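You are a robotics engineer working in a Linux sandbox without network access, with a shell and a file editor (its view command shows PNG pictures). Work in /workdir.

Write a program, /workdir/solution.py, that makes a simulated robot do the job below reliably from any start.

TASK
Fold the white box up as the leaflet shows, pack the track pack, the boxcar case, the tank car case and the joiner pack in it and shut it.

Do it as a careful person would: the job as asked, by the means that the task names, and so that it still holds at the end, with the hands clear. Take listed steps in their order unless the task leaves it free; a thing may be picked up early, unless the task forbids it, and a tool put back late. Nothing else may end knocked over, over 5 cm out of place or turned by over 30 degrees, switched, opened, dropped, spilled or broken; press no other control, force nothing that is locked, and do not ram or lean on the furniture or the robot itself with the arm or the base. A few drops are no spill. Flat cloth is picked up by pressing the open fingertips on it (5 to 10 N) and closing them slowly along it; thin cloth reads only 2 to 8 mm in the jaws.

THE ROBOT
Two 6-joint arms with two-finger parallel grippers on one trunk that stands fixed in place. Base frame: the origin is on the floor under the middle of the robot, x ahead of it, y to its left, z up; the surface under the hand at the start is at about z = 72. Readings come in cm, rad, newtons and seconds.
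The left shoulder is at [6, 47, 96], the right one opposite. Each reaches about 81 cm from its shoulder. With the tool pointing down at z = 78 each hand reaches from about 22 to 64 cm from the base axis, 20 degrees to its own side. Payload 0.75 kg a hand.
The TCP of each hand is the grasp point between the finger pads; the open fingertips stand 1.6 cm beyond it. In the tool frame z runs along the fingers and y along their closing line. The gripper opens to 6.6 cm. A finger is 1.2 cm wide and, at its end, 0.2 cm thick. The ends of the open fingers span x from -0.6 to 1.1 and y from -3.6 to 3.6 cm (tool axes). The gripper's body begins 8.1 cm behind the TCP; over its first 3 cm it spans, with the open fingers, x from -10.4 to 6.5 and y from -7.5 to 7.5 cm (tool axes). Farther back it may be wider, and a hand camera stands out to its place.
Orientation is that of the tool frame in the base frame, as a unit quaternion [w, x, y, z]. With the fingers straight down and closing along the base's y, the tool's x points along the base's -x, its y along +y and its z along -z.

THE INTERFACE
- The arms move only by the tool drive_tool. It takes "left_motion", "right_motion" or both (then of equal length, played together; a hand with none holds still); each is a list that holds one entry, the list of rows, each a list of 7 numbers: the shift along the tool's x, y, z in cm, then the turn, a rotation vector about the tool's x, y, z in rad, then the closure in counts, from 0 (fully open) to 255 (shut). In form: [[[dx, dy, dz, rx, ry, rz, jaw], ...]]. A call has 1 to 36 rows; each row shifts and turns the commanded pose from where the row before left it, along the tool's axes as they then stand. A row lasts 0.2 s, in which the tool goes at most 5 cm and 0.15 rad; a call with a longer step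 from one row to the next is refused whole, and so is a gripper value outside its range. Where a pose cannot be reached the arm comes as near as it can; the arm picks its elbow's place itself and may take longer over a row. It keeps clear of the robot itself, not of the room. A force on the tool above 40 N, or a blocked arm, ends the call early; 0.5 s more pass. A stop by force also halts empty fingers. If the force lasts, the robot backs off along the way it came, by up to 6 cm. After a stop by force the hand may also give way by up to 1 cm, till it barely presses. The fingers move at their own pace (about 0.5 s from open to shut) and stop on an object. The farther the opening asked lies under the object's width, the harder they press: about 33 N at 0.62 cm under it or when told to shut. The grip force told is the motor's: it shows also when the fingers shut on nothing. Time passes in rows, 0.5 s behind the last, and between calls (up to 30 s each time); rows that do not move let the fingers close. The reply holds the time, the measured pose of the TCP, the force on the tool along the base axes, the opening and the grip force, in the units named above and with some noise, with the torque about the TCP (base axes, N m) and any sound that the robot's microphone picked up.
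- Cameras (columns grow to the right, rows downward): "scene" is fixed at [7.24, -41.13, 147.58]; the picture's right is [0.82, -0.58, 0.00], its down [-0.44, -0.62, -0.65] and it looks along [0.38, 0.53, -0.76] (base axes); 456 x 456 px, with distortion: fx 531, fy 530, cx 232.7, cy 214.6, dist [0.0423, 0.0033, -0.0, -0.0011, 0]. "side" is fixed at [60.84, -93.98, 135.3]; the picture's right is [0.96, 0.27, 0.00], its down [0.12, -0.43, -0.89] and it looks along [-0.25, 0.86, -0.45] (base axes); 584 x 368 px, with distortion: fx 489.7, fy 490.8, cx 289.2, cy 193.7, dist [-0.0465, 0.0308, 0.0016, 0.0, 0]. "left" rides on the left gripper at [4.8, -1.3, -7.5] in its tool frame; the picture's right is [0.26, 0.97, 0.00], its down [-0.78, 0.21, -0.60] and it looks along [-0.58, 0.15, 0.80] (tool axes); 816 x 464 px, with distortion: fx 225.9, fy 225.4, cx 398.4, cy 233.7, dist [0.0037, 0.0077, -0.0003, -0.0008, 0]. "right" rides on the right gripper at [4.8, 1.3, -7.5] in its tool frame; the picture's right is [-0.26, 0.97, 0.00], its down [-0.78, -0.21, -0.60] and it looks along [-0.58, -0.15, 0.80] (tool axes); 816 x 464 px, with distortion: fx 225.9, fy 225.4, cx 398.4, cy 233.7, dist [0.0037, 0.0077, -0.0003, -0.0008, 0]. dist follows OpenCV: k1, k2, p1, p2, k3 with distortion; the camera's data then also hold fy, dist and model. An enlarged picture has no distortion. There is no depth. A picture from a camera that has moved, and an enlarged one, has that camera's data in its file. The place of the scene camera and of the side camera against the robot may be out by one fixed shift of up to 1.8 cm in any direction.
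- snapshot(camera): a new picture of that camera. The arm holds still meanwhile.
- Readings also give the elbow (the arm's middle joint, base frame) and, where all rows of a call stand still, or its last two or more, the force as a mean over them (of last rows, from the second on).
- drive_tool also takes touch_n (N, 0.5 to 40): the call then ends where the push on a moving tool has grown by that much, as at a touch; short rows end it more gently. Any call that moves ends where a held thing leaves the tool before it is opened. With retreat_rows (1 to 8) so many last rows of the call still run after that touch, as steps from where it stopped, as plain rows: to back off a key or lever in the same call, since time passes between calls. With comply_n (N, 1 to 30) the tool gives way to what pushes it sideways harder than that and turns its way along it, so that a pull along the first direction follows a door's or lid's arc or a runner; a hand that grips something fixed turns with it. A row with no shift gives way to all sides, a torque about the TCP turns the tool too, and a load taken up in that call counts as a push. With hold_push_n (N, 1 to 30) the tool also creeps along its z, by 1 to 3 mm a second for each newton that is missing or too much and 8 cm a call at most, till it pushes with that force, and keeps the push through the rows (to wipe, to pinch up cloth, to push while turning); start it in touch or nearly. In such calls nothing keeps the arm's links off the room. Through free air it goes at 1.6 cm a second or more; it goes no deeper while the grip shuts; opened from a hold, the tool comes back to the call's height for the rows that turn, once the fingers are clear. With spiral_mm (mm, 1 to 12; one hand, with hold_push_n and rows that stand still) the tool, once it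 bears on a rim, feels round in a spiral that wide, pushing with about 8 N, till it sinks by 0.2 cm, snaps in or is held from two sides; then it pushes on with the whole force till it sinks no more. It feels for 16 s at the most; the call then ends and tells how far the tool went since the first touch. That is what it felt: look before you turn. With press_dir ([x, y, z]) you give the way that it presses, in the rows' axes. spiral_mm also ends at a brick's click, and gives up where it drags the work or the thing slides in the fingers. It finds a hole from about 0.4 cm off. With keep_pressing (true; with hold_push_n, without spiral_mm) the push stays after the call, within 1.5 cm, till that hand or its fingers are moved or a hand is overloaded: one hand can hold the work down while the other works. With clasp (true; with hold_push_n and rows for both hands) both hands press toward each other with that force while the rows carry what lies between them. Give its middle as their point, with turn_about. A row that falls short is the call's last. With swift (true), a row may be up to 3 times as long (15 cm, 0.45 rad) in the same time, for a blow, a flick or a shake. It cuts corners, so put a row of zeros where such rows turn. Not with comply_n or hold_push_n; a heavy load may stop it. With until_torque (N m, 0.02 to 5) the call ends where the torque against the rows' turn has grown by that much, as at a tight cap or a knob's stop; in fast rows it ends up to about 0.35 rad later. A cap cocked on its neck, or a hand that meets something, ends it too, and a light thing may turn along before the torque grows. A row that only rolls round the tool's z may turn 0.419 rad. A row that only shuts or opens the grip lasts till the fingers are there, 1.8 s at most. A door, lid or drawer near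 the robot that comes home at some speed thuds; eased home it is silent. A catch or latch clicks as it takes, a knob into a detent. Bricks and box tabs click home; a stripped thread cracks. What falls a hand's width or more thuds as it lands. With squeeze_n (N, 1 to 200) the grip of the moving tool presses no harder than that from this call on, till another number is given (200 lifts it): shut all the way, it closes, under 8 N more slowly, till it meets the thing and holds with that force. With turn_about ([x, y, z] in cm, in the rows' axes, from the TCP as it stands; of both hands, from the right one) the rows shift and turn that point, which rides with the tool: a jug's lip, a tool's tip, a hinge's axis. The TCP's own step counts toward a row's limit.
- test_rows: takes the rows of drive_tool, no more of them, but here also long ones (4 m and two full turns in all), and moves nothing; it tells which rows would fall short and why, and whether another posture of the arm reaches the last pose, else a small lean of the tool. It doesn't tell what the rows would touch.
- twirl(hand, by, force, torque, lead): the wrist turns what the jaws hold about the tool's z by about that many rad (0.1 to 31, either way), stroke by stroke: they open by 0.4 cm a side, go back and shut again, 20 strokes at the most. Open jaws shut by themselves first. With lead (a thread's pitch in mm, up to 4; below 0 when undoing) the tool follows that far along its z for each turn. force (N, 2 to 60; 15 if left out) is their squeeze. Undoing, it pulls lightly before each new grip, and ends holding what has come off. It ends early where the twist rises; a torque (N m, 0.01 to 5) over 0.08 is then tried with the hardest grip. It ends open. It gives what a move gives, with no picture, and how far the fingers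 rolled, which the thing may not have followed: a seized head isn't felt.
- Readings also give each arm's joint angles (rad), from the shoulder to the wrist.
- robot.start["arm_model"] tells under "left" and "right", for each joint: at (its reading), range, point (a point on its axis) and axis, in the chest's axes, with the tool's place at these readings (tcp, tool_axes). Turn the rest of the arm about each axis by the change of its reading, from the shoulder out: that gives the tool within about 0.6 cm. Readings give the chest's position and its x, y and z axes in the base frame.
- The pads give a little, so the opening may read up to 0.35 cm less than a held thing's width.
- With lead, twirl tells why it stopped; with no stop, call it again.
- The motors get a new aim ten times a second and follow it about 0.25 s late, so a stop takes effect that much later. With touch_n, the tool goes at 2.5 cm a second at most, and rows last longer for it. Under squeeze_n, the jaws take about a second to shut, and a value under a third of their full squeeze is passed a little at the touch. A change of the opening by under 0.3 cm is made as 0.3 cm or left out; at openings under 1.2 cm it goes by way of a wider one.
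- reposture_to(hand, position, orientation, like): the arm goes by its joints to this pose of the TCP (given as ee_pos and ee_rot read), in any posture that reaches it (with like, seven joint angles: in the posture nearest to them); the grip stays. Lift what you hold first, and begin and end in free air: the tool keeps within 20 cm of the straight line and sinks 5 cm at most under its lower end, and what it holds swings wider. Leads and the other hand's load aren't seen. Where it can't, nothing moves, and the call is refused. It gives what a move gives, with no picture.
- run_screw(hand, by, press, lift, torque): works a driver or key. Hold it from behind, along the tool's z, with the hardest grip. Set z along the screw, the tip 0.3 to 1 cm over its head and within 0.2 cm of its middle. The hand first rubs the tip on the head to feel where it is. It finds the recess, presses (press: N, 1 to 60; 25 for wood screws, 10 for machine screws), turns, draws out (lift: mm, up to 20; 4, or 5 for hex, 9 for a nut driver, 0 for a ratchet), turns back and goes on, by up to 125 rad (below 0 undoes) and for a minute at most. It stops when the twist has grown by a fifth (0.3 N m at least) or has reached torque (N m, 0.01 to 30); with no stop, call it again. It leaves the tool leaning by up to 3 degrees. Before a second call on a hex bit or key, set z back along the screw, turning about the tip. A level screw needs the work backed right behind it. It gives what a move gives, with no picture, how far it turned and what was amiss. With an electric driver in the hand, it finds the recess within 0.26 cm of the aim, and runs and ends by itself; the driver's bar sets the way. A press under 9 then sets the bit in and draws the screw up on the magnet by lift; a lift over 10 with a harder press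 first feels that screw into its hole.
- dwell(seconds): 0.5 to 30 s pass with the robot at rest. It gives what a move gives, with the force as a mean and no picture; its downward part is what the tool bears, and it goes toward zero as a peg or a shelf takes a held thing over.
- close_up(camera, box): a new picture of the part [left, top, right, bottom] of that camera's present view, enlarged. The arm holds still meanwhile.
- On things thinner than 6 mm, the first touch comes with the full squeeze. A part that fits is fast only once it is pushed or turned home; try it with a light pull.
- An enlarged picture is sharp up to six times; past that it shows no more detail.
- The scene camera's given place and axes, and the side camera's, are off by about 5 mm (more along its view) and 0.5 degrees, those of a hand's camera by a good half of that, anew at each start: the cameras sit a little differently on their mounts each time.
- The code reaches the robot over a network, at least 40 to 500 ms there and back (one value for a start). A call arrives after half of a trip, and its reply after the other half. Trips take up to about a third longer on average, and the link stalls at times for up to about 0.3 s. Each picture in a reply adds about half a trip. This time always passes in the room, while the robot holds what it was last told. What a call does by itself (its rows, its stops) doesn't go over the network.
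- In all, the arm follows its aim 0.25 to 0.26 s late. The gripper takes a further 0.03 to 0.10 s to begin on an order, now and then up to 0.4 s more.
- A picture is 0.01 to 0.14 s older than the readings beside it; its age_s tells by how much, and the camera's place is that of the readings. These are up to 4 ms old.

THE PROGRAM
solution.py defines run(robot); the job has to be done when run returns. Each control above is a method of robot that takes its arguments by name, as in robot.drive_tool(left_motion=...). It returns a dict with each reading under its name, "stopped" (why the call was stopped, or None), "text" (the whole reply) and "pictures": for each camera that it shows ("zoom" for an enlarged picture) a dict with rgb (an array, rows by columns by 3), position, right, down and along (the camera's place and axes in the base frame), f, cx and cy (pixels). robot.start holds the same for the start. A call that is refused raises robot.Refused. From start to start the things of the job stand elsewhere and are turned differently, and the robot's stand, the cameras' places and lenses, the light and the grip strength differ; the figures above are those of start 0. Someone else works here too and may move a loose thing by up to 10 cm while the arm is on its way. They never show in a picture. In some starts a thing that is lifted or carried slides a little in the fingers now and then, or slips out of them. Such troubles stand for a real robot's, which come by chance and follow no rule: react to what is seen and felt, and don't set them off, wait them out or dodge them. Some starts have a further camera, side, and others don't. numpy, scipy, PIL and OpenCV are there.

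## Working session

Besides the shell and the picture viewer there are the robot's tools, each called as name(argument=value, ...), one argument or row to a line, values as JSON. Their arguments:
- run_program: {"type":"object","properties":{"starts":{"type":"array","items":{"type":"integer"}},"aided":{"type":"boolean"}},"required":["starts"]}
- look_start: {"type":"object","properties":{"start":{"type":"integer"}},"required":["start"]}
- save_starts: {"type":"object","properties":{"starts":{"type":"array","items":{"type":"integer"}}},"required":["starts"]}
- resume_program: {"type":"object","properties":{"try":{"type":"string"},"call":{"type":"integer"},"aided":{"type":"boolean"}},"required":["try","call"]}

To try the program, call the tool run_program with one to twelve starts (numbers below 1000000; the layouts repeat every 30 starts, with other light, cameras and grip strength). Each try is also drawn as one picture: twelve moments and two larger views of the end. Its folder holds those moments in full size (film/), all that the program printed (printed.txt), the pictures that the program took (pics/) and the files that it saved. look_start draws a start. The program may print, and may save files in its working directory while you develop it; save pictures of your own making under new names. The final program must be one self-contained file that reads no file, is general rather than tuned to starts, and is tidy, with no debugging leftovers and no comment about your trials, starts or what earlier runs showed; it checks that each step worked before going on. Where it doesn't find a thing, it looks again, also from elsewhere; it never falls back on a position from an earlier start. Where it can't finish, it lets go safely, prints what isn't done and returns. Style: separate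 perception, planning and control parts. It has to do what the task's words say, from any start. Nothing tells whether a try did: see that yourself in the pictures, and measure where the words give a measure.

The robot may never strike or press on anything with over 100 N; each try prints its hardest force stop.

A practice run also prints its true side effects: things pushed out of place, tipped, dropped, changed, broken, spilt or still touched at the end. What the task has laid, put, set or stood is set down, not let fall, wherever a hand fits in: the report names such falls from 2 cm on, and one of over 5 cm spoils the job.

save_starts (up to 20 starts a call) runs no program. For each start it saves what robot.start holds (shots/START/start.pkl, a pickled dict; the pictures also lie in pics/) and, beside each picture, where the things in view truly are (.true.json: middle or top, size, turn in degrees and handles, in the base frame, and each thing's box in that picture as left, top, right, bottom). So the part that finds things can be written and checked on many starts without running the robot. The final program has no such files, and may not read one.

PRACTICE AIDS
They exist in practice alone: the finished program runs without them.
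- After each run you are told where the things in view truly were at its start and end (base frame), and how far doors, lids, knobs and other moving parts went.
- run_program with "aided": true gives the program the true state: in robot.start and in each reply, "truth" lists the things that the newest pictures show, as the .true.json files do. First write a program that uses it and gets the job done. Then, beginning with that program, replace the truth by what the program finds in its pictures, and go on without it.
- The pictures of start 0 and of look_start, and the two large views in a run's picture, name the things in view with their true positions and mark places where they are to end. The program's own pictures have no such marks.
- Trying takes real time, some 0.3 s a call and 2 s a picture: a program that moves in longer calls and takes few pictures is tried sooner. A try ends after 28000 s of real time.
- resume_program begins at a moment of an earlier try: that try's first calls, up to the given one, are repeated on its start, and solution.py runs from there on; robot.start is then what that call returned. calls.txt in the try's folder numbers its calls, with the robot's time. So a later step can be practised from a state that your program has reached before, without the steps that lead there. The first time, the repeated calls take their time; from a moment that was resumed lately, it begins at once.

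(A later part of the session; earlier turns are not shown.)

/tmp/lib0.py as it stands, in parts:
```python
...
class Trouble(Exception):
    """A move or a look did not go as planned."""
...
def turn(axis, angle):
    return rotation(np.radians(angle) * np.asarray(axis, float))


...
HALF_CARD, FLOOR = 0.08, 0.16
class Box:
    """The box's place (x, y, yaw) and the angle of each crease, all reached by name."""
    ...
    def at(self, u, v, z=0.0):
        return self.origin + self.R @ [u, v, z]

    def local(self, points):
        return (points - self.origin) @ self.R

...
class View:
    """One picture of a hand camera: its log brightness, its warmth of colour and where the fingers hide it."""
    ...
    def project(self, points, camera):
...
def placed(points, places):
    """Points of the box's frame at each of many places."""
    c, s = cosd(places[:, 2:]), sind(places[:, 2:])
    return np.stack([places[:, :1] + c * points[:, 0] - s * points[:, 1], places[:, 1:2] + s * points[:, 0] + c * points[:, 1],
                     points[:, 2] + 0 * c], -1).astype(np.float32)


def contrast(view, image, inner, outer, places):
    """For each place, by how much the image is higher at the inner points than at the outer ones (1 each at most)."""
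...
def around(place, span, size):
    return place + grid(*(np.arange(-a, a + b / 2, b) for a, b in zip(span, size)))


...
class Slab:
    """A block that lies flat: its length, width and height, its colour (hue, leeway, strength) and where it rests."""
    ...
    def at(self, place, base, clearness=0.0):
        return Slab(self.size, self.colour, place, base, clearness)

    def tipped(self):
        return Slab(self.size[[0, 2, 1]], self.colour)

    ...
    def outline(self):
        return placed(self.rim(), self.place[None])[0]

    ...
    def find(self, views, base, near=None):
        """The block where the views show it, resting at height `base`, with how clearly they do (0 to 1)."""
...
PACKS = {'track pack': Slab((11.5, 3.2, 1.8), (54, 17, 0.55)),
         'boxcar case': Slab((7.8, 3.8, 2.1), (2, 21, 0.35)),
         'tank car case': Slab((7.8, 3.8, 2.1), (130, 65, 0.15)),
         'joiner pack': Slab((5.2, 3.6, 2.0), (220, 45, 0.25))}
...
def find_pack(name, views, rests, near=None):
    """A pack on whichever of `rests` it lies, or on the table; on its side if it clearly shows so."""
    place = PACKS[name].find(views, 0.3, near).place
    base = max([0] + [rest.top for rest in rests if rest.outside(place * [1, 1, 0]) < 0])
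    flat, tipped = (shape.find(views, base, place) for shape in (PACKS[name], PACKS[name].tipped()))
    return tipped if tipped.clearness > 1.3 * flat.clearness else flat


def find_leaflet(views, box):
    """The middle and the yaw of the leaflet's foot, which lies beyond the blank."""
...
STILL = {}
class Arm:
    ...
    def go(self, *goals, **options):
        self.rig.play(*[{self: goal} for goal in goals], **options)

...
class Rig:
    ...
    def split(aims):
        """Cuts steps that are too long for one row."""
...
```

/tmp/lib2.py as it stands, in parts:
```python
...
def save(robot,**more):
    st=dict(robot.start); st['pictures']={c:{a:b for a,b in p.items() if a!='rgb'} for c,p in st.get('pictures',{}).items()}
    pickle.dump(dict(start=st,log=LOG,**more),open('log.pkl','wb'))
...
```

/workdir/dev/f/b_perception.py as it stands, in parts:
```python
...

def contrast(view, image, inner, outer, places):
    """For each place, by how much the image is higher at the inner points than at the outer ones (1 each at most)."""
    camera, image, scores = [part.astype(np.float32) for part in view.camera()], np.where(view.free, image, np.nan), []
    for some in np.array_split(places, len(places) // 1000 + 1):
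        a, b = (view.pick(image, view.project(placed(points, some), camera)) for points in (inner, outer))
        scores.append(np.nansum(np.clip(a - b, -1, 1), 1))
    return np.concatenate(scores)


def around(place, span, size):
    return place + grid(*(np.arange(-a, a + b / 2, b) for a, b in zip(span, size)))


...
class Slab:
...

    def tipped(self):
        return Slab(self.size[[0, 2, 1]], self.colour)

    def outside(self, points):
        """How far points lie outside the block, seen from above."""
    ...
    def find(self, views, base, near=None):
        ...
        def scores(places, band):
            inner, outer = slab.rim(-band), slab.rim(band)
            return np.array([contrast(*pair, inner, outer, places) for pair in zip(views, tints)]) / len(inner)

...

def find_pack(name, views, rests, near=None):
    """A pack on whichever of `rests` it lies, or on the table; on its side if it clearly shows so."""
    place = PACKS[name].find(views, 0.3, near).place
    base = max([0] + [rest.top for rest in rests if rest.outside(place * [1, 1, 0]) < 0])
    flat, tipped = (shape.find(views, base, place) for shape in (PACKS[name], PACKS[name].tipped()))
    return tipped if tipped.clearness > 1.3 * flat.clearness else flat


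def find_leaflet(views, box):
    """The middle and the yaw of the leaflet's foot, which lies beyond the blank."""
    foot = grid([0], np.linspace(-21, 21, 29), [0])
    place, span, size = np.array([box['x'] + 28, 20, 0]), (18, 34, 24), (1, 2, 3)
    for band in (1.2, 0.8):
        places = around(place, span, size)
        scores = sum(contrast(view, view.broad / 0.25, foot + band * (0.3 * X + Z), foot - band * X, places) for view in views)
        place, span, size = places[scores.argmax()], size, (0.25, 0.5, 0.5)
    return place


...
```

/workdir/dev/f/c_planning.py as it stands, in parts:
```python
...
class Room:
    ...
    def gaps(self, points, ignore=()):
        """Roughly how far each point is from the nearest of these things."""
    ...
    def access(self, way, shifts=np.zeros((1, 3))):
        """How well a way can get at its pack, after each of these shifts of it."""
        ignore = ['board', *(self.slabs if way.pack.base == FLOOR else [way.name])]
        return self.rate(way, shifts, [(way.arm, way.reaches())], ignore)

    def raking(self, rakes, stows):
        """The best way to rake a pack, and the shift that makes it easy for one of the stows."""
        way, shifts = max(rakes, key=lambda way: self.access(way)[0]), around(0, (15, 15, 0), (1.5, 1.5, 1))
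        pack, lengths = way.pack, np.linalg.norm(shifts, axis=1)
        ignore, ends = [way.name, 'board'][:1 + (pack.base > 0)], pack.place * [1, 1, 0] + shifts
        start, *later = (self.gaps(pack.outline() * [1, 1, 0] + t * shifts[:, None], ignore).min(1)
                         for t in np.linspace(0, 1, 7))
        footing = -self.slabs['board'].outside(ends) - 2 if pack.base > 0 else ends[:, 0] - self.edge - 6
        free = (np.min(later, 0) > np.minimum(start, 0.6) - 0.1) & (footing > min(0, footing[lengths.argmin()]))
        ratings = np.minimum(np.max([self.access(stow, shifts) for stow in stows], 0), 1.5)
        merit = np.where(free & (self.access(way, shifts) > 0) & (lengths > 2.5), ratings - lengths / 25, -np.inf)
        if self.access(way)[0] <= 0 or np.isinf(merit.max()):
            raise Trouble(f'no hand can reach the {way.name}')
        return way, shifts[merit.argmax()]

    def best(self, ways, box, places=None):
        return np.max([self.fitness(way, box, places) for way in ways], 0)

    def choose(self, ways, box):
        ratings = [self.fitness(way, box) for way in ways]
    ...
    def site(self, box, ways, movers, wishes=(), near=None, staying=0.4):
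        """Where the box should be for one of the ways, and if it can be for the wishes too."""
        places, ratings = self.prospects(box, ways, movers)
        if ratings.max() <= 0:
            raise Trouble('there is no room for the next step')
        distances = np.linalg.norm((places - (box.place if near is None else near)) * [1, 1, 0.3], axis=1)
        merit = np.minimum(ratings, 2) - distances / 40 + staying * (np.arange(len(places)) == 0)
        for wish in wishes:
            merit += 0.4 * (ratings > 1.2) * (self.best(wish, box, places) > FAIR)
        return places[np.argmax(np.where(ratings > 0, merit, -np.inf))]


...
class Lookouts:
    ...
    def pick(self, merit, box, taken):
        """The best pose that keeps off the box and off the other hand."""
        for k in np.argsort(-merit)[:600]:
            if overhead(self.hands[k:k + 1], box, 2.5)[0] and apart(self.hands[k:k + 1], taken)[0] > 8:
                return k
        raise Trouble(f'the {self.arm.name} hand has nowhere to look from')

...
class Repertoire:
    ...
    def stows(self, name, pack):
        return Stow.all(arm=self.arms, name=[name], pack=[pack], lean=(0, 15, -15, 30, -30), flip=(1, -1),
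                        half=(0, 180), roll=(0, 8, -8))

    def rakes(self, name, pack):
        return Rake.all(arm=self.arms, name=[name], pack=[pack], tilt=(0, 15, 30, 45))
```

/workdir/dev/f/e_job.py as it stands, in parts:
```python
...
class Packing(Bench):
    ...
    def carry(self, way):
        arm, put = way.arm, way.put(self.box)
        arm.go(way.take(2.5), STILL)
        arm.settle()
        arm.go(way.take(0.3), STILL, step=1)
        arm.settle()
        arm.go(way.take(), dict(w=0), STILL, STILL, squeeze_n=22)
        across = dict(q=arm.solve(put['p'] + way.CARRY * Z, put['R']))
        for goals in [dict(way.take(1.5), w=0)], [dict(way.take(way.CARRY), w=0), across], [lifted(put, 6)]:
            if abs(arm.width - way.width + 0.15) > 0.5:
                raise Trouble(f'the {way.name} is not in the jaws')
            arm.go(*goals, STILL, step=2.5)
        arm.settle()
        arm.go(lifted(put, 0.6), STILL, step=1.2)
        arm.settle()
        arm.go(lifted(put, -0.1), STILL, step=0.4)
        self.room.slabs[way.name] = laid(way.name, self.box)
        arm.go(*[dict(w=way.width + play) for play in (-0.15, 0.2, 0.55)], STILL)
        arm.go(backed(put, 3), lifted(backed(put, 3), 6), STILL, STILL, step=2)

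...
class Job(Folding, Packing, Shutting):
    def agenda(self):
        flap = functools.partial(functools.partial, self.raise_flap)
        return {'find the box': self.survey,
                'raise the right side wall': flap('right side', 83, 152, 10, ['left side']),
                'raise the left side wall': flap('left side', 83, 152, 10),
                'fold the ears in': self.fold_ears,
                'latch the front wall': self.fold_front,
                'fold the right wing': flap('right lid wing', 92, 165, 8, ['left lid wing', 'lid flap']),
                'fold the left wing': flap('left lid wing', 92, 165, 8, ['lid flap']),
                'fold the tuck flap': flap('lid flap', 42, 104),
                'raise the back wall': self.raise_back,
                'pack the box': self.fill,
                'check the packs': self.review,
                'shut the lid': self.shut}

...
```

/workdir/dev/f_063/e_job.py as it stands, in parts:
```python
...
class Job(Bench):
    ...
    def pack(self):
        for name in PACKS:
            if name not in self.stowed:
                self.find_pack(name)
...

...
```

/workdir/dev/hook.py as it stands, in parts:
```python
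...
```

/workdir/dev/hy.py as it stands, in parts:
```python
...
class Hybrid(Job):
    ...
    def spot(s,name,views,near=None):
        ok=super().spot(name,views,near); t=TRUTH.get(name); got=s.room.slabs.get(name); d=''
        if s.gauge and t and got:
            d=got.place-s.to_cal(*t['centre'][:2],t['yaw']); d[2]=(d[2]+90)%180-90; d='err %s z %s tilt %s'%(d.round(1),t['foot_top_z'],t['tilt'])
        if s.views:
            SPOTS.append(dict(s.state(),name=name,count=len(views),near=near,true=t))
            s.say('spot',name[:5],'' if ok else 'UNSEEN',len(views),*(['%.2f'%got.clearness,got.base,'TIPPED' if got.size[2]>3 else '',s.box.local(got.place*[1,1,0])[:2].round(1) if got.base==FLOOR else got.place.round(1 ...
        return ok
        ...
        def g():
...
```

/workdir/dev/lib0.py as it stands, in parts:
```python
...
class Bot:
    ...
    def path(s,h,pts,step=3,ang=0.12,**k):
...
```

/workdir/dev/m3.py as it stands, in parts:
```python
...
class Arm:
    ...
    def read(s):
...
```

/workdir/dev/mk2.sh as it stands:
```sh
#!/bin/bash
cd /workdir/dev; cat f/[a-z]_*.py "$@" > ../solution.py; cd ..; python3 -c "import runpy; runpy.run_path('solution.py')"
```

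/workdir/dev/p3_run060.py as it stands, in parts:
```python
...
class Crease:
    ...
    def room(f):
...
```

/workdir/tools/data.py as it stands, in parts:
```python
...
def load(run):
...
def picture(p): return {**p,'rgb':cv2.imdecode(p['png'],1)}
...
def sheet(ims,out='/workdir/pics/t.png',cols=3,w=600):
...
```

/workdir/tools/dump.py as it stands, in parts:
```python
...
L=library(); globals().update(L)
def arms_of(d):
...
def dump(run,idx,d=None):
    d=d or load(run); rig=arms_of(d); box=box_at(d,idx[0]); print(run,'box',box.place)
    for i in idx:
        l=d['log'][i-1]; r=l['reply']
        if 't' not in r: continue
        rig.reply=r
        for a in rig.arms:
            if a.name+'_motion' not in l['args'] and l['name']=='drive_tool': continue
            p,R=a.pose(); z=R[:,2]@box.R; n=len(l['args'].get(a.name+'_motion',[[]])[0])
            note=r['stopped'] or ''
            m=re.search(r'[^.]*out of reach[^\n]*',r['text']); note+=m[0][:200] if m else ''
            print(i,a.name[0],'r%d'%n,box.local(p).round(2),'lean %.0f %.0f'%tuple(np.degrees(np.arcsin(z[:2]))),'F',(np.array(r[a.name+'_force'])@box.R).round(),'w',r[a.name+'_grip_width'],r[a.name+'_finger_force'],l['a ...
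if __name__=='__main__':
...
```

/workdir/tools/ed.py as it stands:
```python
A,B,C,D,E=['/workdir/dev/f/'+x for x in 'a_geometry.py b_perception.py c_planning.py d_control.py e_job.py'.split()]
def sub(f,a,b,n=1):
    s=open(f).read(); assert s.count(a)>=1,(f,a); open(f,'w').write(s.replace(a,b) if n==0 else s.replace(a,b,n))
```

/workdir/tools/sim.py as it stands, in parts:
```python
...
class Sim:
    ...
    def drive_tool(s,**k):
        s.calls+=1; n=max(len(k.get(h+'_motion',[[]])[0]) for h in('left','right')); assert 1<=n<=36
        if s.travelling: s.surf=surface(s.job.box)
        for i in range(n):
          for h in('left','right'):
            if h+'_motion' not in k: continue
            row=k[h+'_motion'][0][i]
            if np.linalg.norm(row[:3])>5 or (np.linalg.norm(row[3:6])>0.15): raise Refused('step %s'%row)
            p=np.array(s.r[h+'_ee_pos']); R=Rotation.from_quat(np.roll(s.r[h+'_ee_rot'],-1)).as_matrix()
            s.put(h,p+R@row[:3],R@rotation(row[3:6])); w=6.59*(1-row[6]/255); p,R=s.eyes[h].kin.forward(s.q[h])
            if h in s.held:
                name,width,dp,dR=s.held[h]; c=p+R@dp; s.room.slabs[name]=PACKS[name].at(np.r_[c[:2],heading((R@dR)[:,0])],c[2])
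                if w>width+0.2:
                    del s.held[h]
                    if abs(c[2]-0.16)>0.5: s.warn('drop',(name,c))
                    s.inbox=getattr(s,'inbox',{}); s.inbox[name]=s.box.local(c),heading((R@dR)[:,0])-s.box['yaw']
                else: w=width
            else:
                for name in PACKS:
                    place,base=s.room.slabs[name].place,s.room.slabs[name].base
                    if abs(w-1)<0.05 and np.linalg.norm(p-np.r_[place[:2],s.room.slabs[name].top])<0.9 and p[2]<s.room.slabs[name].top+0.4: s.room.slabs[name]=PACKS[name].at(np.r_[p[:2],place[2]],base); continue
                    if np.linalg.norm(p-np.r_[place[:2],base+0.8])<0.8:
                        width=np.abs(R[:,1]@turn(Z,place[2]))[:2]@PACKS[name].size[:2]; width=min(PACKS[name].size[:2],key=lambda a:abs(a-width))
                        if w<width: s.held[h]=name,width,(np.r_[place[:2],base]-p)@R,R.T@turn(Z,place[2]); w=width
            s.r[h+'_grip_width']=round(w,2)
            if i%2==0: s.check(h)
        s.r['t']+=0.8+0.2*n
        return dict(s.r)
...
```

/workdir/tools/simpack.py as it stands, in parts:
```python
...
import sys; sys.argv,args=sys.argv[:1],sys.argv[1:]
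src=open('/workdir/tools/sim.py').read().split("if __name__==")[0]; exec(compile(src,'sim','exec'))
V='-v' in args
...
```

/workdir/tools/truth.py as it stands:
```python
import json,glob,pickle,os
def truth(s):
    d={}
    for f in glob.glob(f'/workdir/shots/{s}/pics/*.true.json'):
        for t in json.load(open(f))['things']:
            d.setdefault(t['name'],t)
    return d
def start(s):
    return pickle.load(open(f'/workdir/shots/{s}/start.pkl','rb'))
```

```bash
cd /workdir && kill -- -$(cat /tmp/bash_jobs.1000/f489a55e22d2/pid); pkill -f simpack; python3 - <<'EOF'
import sys; sys.path.insert(0,'/workdir/tools')
from ed import *
sub(C,"        merit = np.minimum(ratings, 2) - distances / 40 + staying * (np.arange(len(places)) == 0)\n","        merit = np.minimum(ratings, 2) - distances / 40\n        merit[0] += staying * min(1, 1.5 * ratings[0])\n")
sub('/workdir/tools/sim.py',"s.room.slabs[name].top])<0.9 and","s.room.slabs[name].top])<1.6 and")
EOF
(timeout 500 python3 tools/simpack.py 16 2 3 17 -v > /tmp/s2.txt 2>&1 &) ; timeout 500 python3 tools/simpack.py 29 21 22 26 -v > /tmp/s1.txt 2>&1;  sleep 20; cat /tmp/s1.txt /tmp/s2.txt | grep -v "   obs\|^fill\|cpu.*\[" | cut -c1-200 | head -90
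```

```text
LAYOUT 29 {'boar': [42, -7, 137], 'join': [34, 1, 41], 'tank': [45, -9, 43], 'boxc': [50, -14, 50], 'trac': [40, -4, 49]}
   box [34. 18. 10.]
   carry joiner pack left 0 0 2.1 2.1
   carry track pack left 15 8 0.8 0.8
   shift [33.9 17.1  8.3] [32.5 18.   0. ]
   shift [32.5 18.6  0.4] [32.5 18.   0. ]
   carry boxcar case right 30 8 1.0 0.6
   rake tank car case [44.7 -8.9 42. ]
     to [40.1  1.5 43.3]
   carry tank car case left 0 0 1.5 1.5
True dict_values([1, 1, 2, 1]) robot 422 cpu 193
LAYOUT 21 {'boar': [49, -7, 206], 'join': [39, -12, 110], 'tank': [52, -6, 112], 'boxc': [58, -3, 119], 'trac': [46, -9, 118]}
Traceback (most recent call last):
  File "/tmp/lib0.py", line 2101, in stow
    self.hover(way, way.take(6))
    ~~~~~~~~~~^^^^^^^^^^^^^^^^^^
  File "/tmp/lib0.py", line 2048, in hover
    raise Trouble(f'the {way.name} has moved')
Trouble: the joiner pack has moved
   box [38.5 12.   5. ]
   carry track pack right 30 0 1.6 1.3
   shift [39.1 11.6  3.9] [ 32.5   8.  -35. ]
Traceback (most recent call last):
  File "/tmp/lib0.py", line 2101, in stow
    self.hover(way, way.take(6))
    ~~~~~~~~~~^^^^^^^^^^^^^^^^^^
  File "/tmp/lib0.py", line 2048, in hover
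    raise Trouble(f'the {way.name} has moved')
Trouble: the joiner pack has moved
Trying to fill: the joiner pack has moved
   carry tank car case right 15 -8 0.9 0.9
Trying to fill: the joiner pack has moved
   carry joiner pack right 30 -8 1.5 1.2
   rake boxcar case [ 58.2  -2.8 -61. ]
     to [ 50.8  -9.  -62. ]
   shift [ 32.    8.7 -30.7] [34.  8.  5.]
   carry boxcar case right 15 -8 1.5 1.5
True dict_values([1, 2, 1, 3]) robot 443 cpu 149
LAYOUT 22 {'boar': [52, -8, -16], 'join': [62, -12, -114], 'tank': [48, -7, -112], 'boxc': [42, -5, -105], 'trac': [55, -10, -106]}
   box [41.5 14.  15. ]
   carry boxcar case left -30 -8 0.8 0.6
   shift [41.6 14.  14.7] [41.5 12.   0. ]
   carry track pack right 30 0 1.6 0.6
   shift [41.6 11.9  0.9] [ 41.5  14.  -30. ]
   carry tank car case right 30 0 2.2 0.5
   rake joiner pack [ 61.6 -11.7  65.5]
     to [49.8 -2.7 66.6]
   carry joiner pack left 30 0 0.8 0.8
LAYOUT 16 {'boar': [52, -6, 2], 'join': [62, -6, -96], 'tank': [48, -6, -94], 'boxc': [42, -6, -87], 'trac': [56, -6, -88]}
Traceback (most recent call last):
  File "/tmp/lib0.py", line 2058, in rake
    self.hover(way, dict(way.pose(5), w=OPEN))
    ~~~~~~~~~~^^^^^^^^^^^^^^^^^^^^^^^^^^^^^^^^
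  File "/tmp/lib0.py", line 2048, in hover
    raise Trouble(f'the {way.name} has moved')
Trouble: the joiner pack has moved
   box [40. 12. 10.]
   carry boxcar case left -30 0 1.3 1.2
   shift [40.1 12.4 10.4] [ 38.5  14.  -25. ]
   carry tank car case right 30 0 1.9 1.0
   shift [ 38.2  13.7 -25.7] [ 38.5  12.  -15. ]
   carry track pack right 30 -8 0.8 0.8
   rake joiner pack [ 62.4  -6.2 -95.9]
Traceback (most recent call last):
  File "/tmp/lib0.py", line 2058, in rake
    self.hover(way, dict(way.pose(5), w=OPEN))
    ~~~~~~~~~~^^^^^^^^^^^^^^^^^^^^^^^^^^^^^^^^
  File "/tmp/lib0.py", line 2048, in hover
    raise Trouble(f'the {way.name} has moved')
Trouble: the joiner pack has moved
Trying to fill: the joiner pack has moved
   rake joiner pack [62.5 -6.1 83.8]
Traceback (most recent call last):
  File "/tmp/lib0.py", line 2058, in rake
    self.hover(way, dict(way.pose(5), w=OPEN))
    ~~~~~~~~~~^^^^^^^^^^^^^^^^^^^^^^^^^^^^^^^^
  File "/tmp/lib0.py", line 2048, in hover
    raise Trouble(f'the {way.name} has moved')
Trouble: the joiner pack has moved
Traceback (most recent call last):
  File "/tmp/lib0.py", line 2058, in rake
    self.hover(way, dict(way.pose(5), w=OPEN))
    ~~~~~~~~~~^^^^^^^^^^^^^^^^^^^^^^^^^^^^^^^^
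  File "/tmp/lib0.py", line 2048, in hover
    raise Trouble(f'the {way.name} has moved')
Trouble: the joiner pack has moved
Trying to fill: the joiner pack has moved
   rake joiner pack [62.5 -6.1 83.7]
   shift [ 38.8  11.4 -20.2] [ 40.  14. -10.]
LAYOUT 2 {'boar': [43, -8, -14], 'join': [54, -10, -110], 'tank': [40, -7, -108], 'boxc': [33, -6, -101], 'trac': [47, -9, -102]}bash: kill: (-9737) - No such process
```

```bash
cd /workdir && pkill -f simpack; cat > /tmp/p1.py <<'EOF'
import sys; sys.path.insert(0,'/workdir/tools')
from dump import *
ims=[]
for run in '063_start15','063_start0','063_start20','063_start9':
    d=load(run); idx=[i for i,l in enumerate(d['log']) if l['name']=='snapshot' and l['tag']=='stow']
    st=[s for s in d['states'] if s['step']=='stow']
    for s in st[:3]:
        # hover view = snapshot followed by a drive with squeeze 22 within 10 calls
        for i in idx:
            if i>=s['n'] and any(l['args'].get('squeeze_n')==22 for l in d['log'][i:i+9]) and d['log'][i+1]['name']!='snapshot':
                p=picture(list(d['log'][i]['pics'].values())[0]); ims.append(p['rgb'][40:400,200:620]); break
sheet(ims,cols=4,w=420)
EOF
python3 /tmp/p1.py
```

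```text
(no output)
```

View /workdir/pics/t.png

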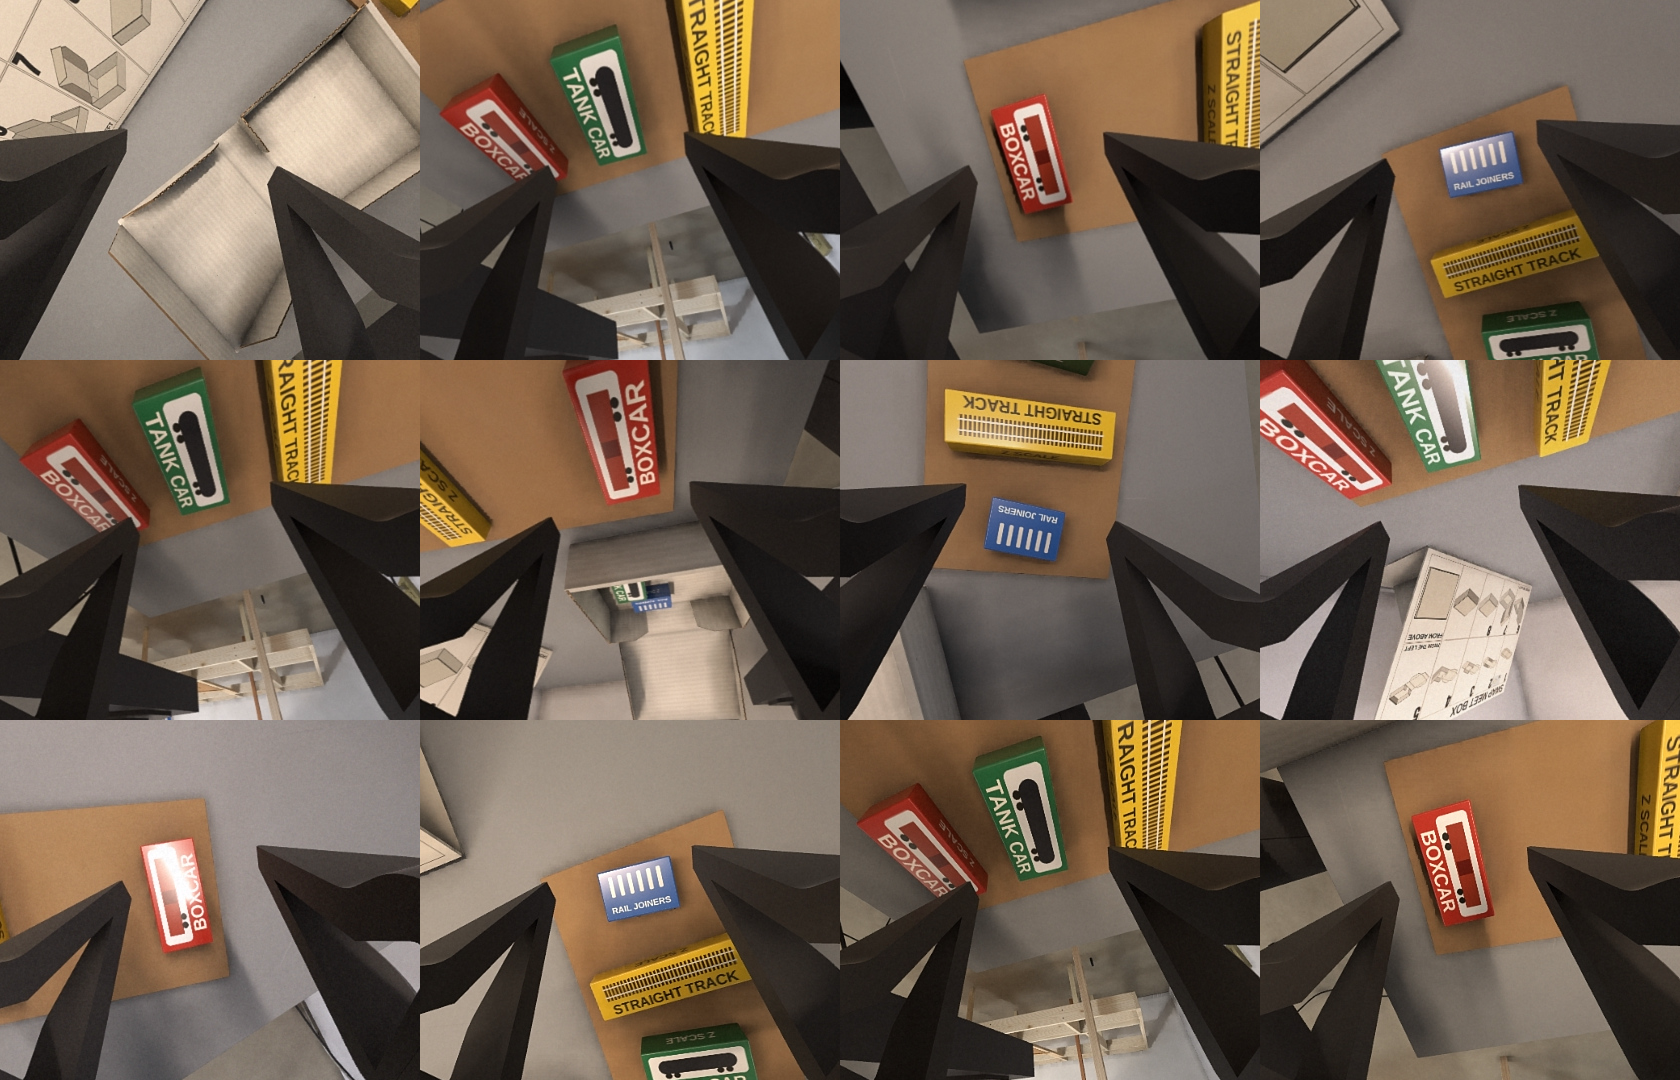

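```bash
cd /workdir && python3 - <<'EOF'
import sys; sys.path.insert(0,'/workdir/tools')
from ed import *
s=open(B).read()
a=s.index("def contrast("); b=s.index("def around(")
s=s[:a]+'''def contrast(view, image, inner, outer, places, height=0.0):
    """For each place, by how much the image is higher at the inner points than at the outer ones (1 each at most).

    Round the top of a thing with a height, an outer point is taken at its foot wherever its side shows.
    """
    camera, image, scores = [part.astype(np.float32) for part in view.camera()], np.where(view.free, image, np.nan), []
    for some in np.array_split(places, len(places) // 1000 + 1):
        inside, outside = placed(inner, some), placed(outer, some)
        if height:
            outside[..., 2] -= height * (((outside - inside) * (camera[0] - outside)).sum(-1) > 0)
        a, b = (view.pick(image, view.project(points, camera)) for points in (inside, outside))
        scores.append(np.nansum(np.clip(a - b, -1, 1), 1))
    return np.concatenate(scores)


'''+s[b:]
s=s.replace("            return np.array([contrast(*pair, inner, outer, places) for pair in zip(views, tints)]) / len(inner)","            each = [contrast(view, tint, inner, outer, places, self.size[2]) for view, tint in zip(views, tints)]\n            return np.array(each) / len(inner)")
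open(B,'w').write(s)
EOF
cat > tools/packev.py <<'EOF'
"""single-view pack finding against the truth"""
import sys; sys.path.insert(0,'/workdir/tools')
from dump import *
H=float(sys.argv[1]); _c=L['contrast']; L['contrast']=lambda v,i,a,b,p,h=0.0:_c(v,i,a,b,p,h*H)
rows=[]; rng=np.random.default_rng(0)
for run in sys.argv[2:]:
    d=load(run); rig=arms_of(d); S=[s for s in d['states'] if s['step'] in('stow','pack the box')]
    if not S: continue
    t,c=S[0]['gauge']; end=[s['n'] for s in d['states'] if s['step'].startswith('shut')][0]; w={}
    cal=lambda x,y,yaw: np.r_[Box(*c).at(*Box(*t).local(np.array([x,y,0.])))[:2],yaw+c[2]-t[2]]
    for i,l in enumerate(d['log'][:end]):
        if 't' in l['reply']: last=l['reply']
        if i<S[0]['n']-6 or l['name']!='snapshot': continue
        h=l['args']['camera']; a=getattr(rig,h); v=View(picture(l['pics'][h]),a.eye,last[h+'_grip_width'])
        for T in l['reply']['truth']:
            if T['name'] not in PACKS: continue
            p=cal(*T['centre'][:2],T['yaw']); base=0.6 if T['foot_top_z'][0]>72.4 else FLOOR
            cam=v.camera()[0]; r=np.linalg.norm(cam-p*[1,1,0])
            if r>38 or not v.pick(v.free,v.project(PACKS[T['name']].at(p,base).outline(),v.camera())).mean()>0.7: continue
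            near=p+rng.normal(size=3)*[0.5,0.5,10]; f=PACKS[T['name']].find([v],base,near); g=PACKS[T['name']].tipped().find([v],base,near)
            e=f.place-p; e[2]=(e[2]+90)%180-90; e[:2]=np.abs(turn(Z,p[2])[:2,:2].T@e[:2])
            rows.append((list(PACKS).index(T['name']),base,r,cam[2]/r,f.clearness,g.clearness,*np.abs(e)))
R=np.array(rows); np.save('/tmp/pe%s.npy'%H,R)
for base in 0.6,FLOOR:
  for k,name in enumerate(PACKS):
    r=R[(R[:,0]==k)&(R[:,1]==base)]; ok=r[r[:,4]>0.3]
    if len(ok): print(base,name[:5],len(r),len(ok),'clear',np.percentile(r[:,4],[10,50]),'tipped',((r[:,5]>1.3*r[:,4])&(r[:,5]>0.3)).sum(),'ratio',np.percentile(ok[:,5]/ok[:,4],[50,95]),'err50',np.median(ok[:,6:],0),'90',np.percentile(ok[:,6:],90,0),'max',ok[:,6:].max(0))
EOF
R="063_start15 063_start0 063_start20 063_start9 063_start24 063_start13 063_start18"
(python3 tools/packev.py 0 $R > /tmp/e0.txt 2>&1 &); python3 tools/packev.py 1 $R; sleep 5; echo; cat /tmp/e0.txt
```

```text
0.6 track 56 56 clear [0.54 0.81] tipped 3 ratio [0.62 1.31] err50 [0.14 0.09 0.47] 90 [0.25 0.31 1.4 ] max [0.4 0.4 4.5]
0.6 boxca 34 34 clear [0.66 0.83] tipped 0 ratio [0.74 1.01] err50 [0.17 0.1  0.58] 90 [0.35 0.34 1.68] max [0.46 0.52 2.65]
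0.6 tank  30 30 clear [0.65 0.85] tipped 0 ratio [0.5  0.66] err50 [0.15 0.07 0.53] 90 [0.29 0.26 0.95] max [0.35 0.51 1.58]
0.6 joine 28 28 clear [0.78 0.97] tipped 0 ratio [0.62 0.8 ] err50 [0.1  0.11 0.56] 90 [0.25 0.27 1.63] max [0.3  0.31 2.53]
0.16 track 7 7 clear [0.38 0.49] tipped 2 ratio [0.83 1.61] err50 [0.11 0.12 0.53] 90 [0.23 0.25 0.92] max [0.32 0.31 1.3 ]
0.16 boxca 28 27 clear [0.4  0.78] tipped 1 ratio [0.8  1.24] err50 [0.12 0.09 0.64] 90 [0.22 0.62 2.48] max [0.43 3.45 5.67]
0.16 tank  31 28 clear [0.38 0.76] tipped 2 ratio [0.59 0.87] err50 [0.08 0.07 0.46] 90 [0.24 0.21 1.84] max [0.35 0.88 5.58]
0.16 joine 52 52 clear [0.79 1.  ] tipped 0 ratio [0.87 0.99] err50 [0.06 0.09 0.63] 90 [0.19 0.24 1.84] max [1.3  0.39 3.81]

0.6 track 56 53 clear [0.42 0.69] tipped 0 ratio [0.59 1.08] err50 [0.14 0.1  0.46] 90 [0.26 0.23 1.53] max [0.39 0.37 2.71]
0.6 boxca 34 34 clear [0.45 0.65] tipped 1 ratio [0.8  1.26] err50 [0.2  0.11 0.68] 90 [0.49 0.34 2.55] max [1.42 0.77 5.05]
0.6 tank  30 30 clear [0.6  0.77] tipped 0 ratio [0.52 0.72] err50 [0.14 0.1  0.53] 90 [0.32 0.39 1.18] max [0.37 0.54 1.78]
0.6 joine 28 28 clear [0.75 0.96] tipped 0 ratio [0.61 0.75] err50 [0.09 0.1  0.48] 90 [0.21 0.27 1.56] max [0.3  0.31 3.03]
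0.16 track 7 7 clear [0.49 0.61] tipped 0 ratio [0.64 0.81] err50 [0.13 0.09 0.17] 90 [0.22 0.12 1.06] max [0.24 0.12 1.3 ]
0.16 boxca 28 27 clear [0.35 0.62] tipped 0 ratio [0.8  1.23] err50 [0.15 0.1  0.75] 90 [0.29 0.86 1.49] max [0.61 3.44 5.01]
0.16 tank  31 29 clear [0.33 0.77] tipped 0 ratio [0.6  1.02] err50 [0.1  0.1  0.45] 90 [0.22 0.25 1.45] max [0.39 3.26 2.84]
0.16 joine 52 52 clear [0.57 0.8 ] tipped 0 ratio [0.72 0.96] err50 [0.09 0.14 0.84] 90 [0.25 0.3  2.16] max [1.3  0.37 4.58]
```

```bash
cd /workdir && python3 - <<'EOF'
import sys; sys.path.insert(0,'/workdir/tools')
from ed import *
sub(B,'''    def tipped(self):
        return Slab(self.size[[0, 2, 1]], self.colour)

''','')
s=open(B).read()
a=s.index("def find_pack("); b=s.index("def find_leaflet(")
s=s[:a]+'''def find_pack(name, views, rests, near=None):
    """A pack on whichever of `rests` it lies, or else on the table."""
    place = PACKS[name].find(views, 0.3, near).place
    base = max([0] + [rest.top for rest in rests if rest.outside(place * [1, 1, 0]) < 0])
    return PACKS[name].find(views, base, place)


'''+s[b:]
open(B,'w').write(s)
sub(E,"            if abs(arm.width - way.width + 0.15) > 0.5:\n","            if np.abs(arm.width + 0.15 - way.pack.size).min() > 0.5:\n")
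sub(E,"        arm.go(*[dict(w=way.width + play) for play in (-0.15, 0.2, 0.55)], STILL)\n","        arm.go(*[dict(w=arm.width + play) for play in (0, 0.35, 0.7)], STILL)\n")
EOF
grep -h "w [0-9]" /dev/null; python3 - <<'EOF'
import sys; sys.path.insert(0,'/workdir/tools')
from dump import *
for run in '063_start15 063_start0 063_start20 063_start9 063_start24'.split():
    d=load(run)
    print([[l2['reply'][h+'_grip_width'] for l2 in d['log'][i:i+6] if 't' in l2['reply']][::2] for i,l in enumerate(d['log']) if l['args'].get('squeeze_n')==22 for h in('left','right') if h+'_motion' in l['args']])
EOF
(timeout 400 python3 tools/simpack.py 16  -v > /tmp/s2.txt 2>&1 &) ; timeout 400 python3 tools/simpack.py 21 -v > /tmp/s1.txt 2>&1;  sleep 30; cat /tmp/s1.txt /tmp/s2.txt | grep -v "   obs\|^fill\|cpu.*\[" | cut -c1-200 | head -60
```

```text
[[5.05, 5.05, 5.05], [3.71, 3.71, 3.71], [3.71, 3.71, 3.71], [3.12, 3.12, 3.12]]
[[5.03, 5.03, 5.03], [3.7, 3.7, 3.7], [3.7, 3.7, 3.7], [3.11, 3.11, 3.11]]
[[5.04, 5.04, 5.04], [3.7, 3.7, 3.7], [4.03, 4.01, 4.01], [3.12, 3.12, 3.12]]
[[5.04, 5.04, 5.04], [3.72, 3.72, 3.72], [3.72, 3.72, 3.72], [3.12, 3.12, 3.12]]
[[5.04, 5.04, 5.04], [3.71, 3.71, 3.71], [3.88, 3.88, 3.88], [3.11, 3.11, 3.11]]
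LAYOUT 21 {'boar': [49, -7, 206], 'join': [39, -12, 110], 'tank': [52, -6, 112], 'boxc': [58, -3, 119], 'trac': [46, -9, 118]}
   box [38.5 12.   5. ]
   carry track pack right 30 0 1.6 1.3
   shift [39.1 11.6  3.9] [ 32.5   8.  -35. ]
   carry joiner pack right 30 -8 1.5 1.2
   carry tank car case right 15 -8 0.9 0.9
   rake boxcar case [ 58.2  -2.8 -60.9]
     to [ 49.3  -7.3 -61.7]
   carry boxcar case right 15 -8 1.5 1.5
   shift [ 31.8   8.9 -33.4] [35.5 10.  -5. ]
True dict_values([1, 2, 1, 1]) robot 346 cpu 124
LAYOUT 16 {'boar': [52, -6, 2], 'join': [62, -6, -96], 'tank': [48, -6, -94], 'boxc': [42, -6, -87], 'trac': [56, -6, -88]}
   box [40. 12. 10.]
   carry boxcar case left -30 0 1.3 1.2
   shift [40.1 12.4 10.4] [ 38.5  14.  -25. ]
   carry tank car case right 30 0 2.0 1.0
   shift [ 38.2  13.7 -25.7] [ 38.5  12.  -15. ]
   carry track pack right 30 -8 0.8 0.8
   rake joiner pack [ 62.5  -6.2 -95.8]
     to [ 62.5  -3.2 -96.1]
   rake joiner pack [ 62.6  -3.2 -96.1]
     to [ 59.6  -3.2 -95.7]
   rake joiner pack [59.6 -3.2 84.2]
     to [49.1 -1.6 84. ]
   carry joiner pack left 30 0 0.6 0.6
True dict_values([1, 1, 1, 4]) robot 417 cpu 142
```

```bash
cd /workdir && python3 - <<'EOF'
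import sys; sys.path.insert(0,'/workdir/tools')
from ed import *
s=open(C).read()
a=s.index("    def raking(self"); b=s.index("    def best(self")
s=s[:a]+'''    def raking(self, rakes, stows):
        """The best way to rake a pack, and the shift that makes it easy for one of the stows."""
        name, pack, shifts = rakes[0].name, rakes[0].pack, around(0, (15, 15, 0), (1.5, 1.5, 1))
        lengths, ends = np.linalg.norm(shifts, axis=1), pack.place * [1, 1, 0] + shifts
        none, ignore = lengths.argmin(), [name, 'board'] if pack.base > 0 else [name]
        start, *later = (self.gaps(pack.outline() * [1, 1, 0] + t * shifts[:, None], ignore).min(1)
                         for t in np.linspace(0, 1, 7))
        footing = -self.slabs['board'].outside(ends) - 2 if pack.base > 0 else ends[:, 0] - self.edge - 6
        free = (np.min(later, 0) > np.minimum(start, 0.6) - 0.1) & (footing > min(0, footing[none])) & (lengths > 2.5)
        reaches = np.array([self.access(way, shifts) for way in rakes])
        reaches = np.minimum(reaches, reaches[:, none, None])
        gains = np.minimum(np.max([self.access(stow, shifts) for stow in stows], 0), 1.5) - lengths / 25
        merit = np.where(free & (reaches > 0), gains + np.minimum(reaches, 0.7), -np.inf)
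        if np.isinf(merit.max()):
            raise Trouble(f'no hand can reach the {name}')
        way, shift = np.unravel_index(merit.argmax(), merit.shape)
        return rakes[way], shifts[shift]

'''+s[b:]
open(C,'w').write(s)
EOF
timeout 400 python3 tools/simpack.py 16 -v 2>&1 | grep -v "   obs\|^fill\|cpu.*\[" | cut -c1-200 | head -60; dev/mk2.sh hook.py hy.py
```

```text
LAYOUT 16 {'boar': [52, -6, 2], 'join': [62, -6, -96], 'tank': [48, -6, -94], 'boxc': [42, -6, -87], 'trac': [56, -6, -88]}
   box [40. 12. 10.]
   carry boxcar case left -30 0 1.3 1.2
   shift [40.1 12.4 10.4] [ 38.5  14.  -25. ]
   carry tank car case right 30 0 2.0 1.0
   shift [ 38.2  13.7 -25.7] [ 38.5  12.  -15. ]
   carry track pack right 30 -8 0.8 0.8
   rake joiner pack [ 62.5  -6.2 -95.8]
     to [ 49.1  -1.6 -96. ]
   carry joiner pack left 30 0 0.5 0.5
   shift [ 38.3  11.8 -20.6] [40. 12.  5.]
True dict_values([1, 1, 1, 2]) robot 404 cpu 111
```

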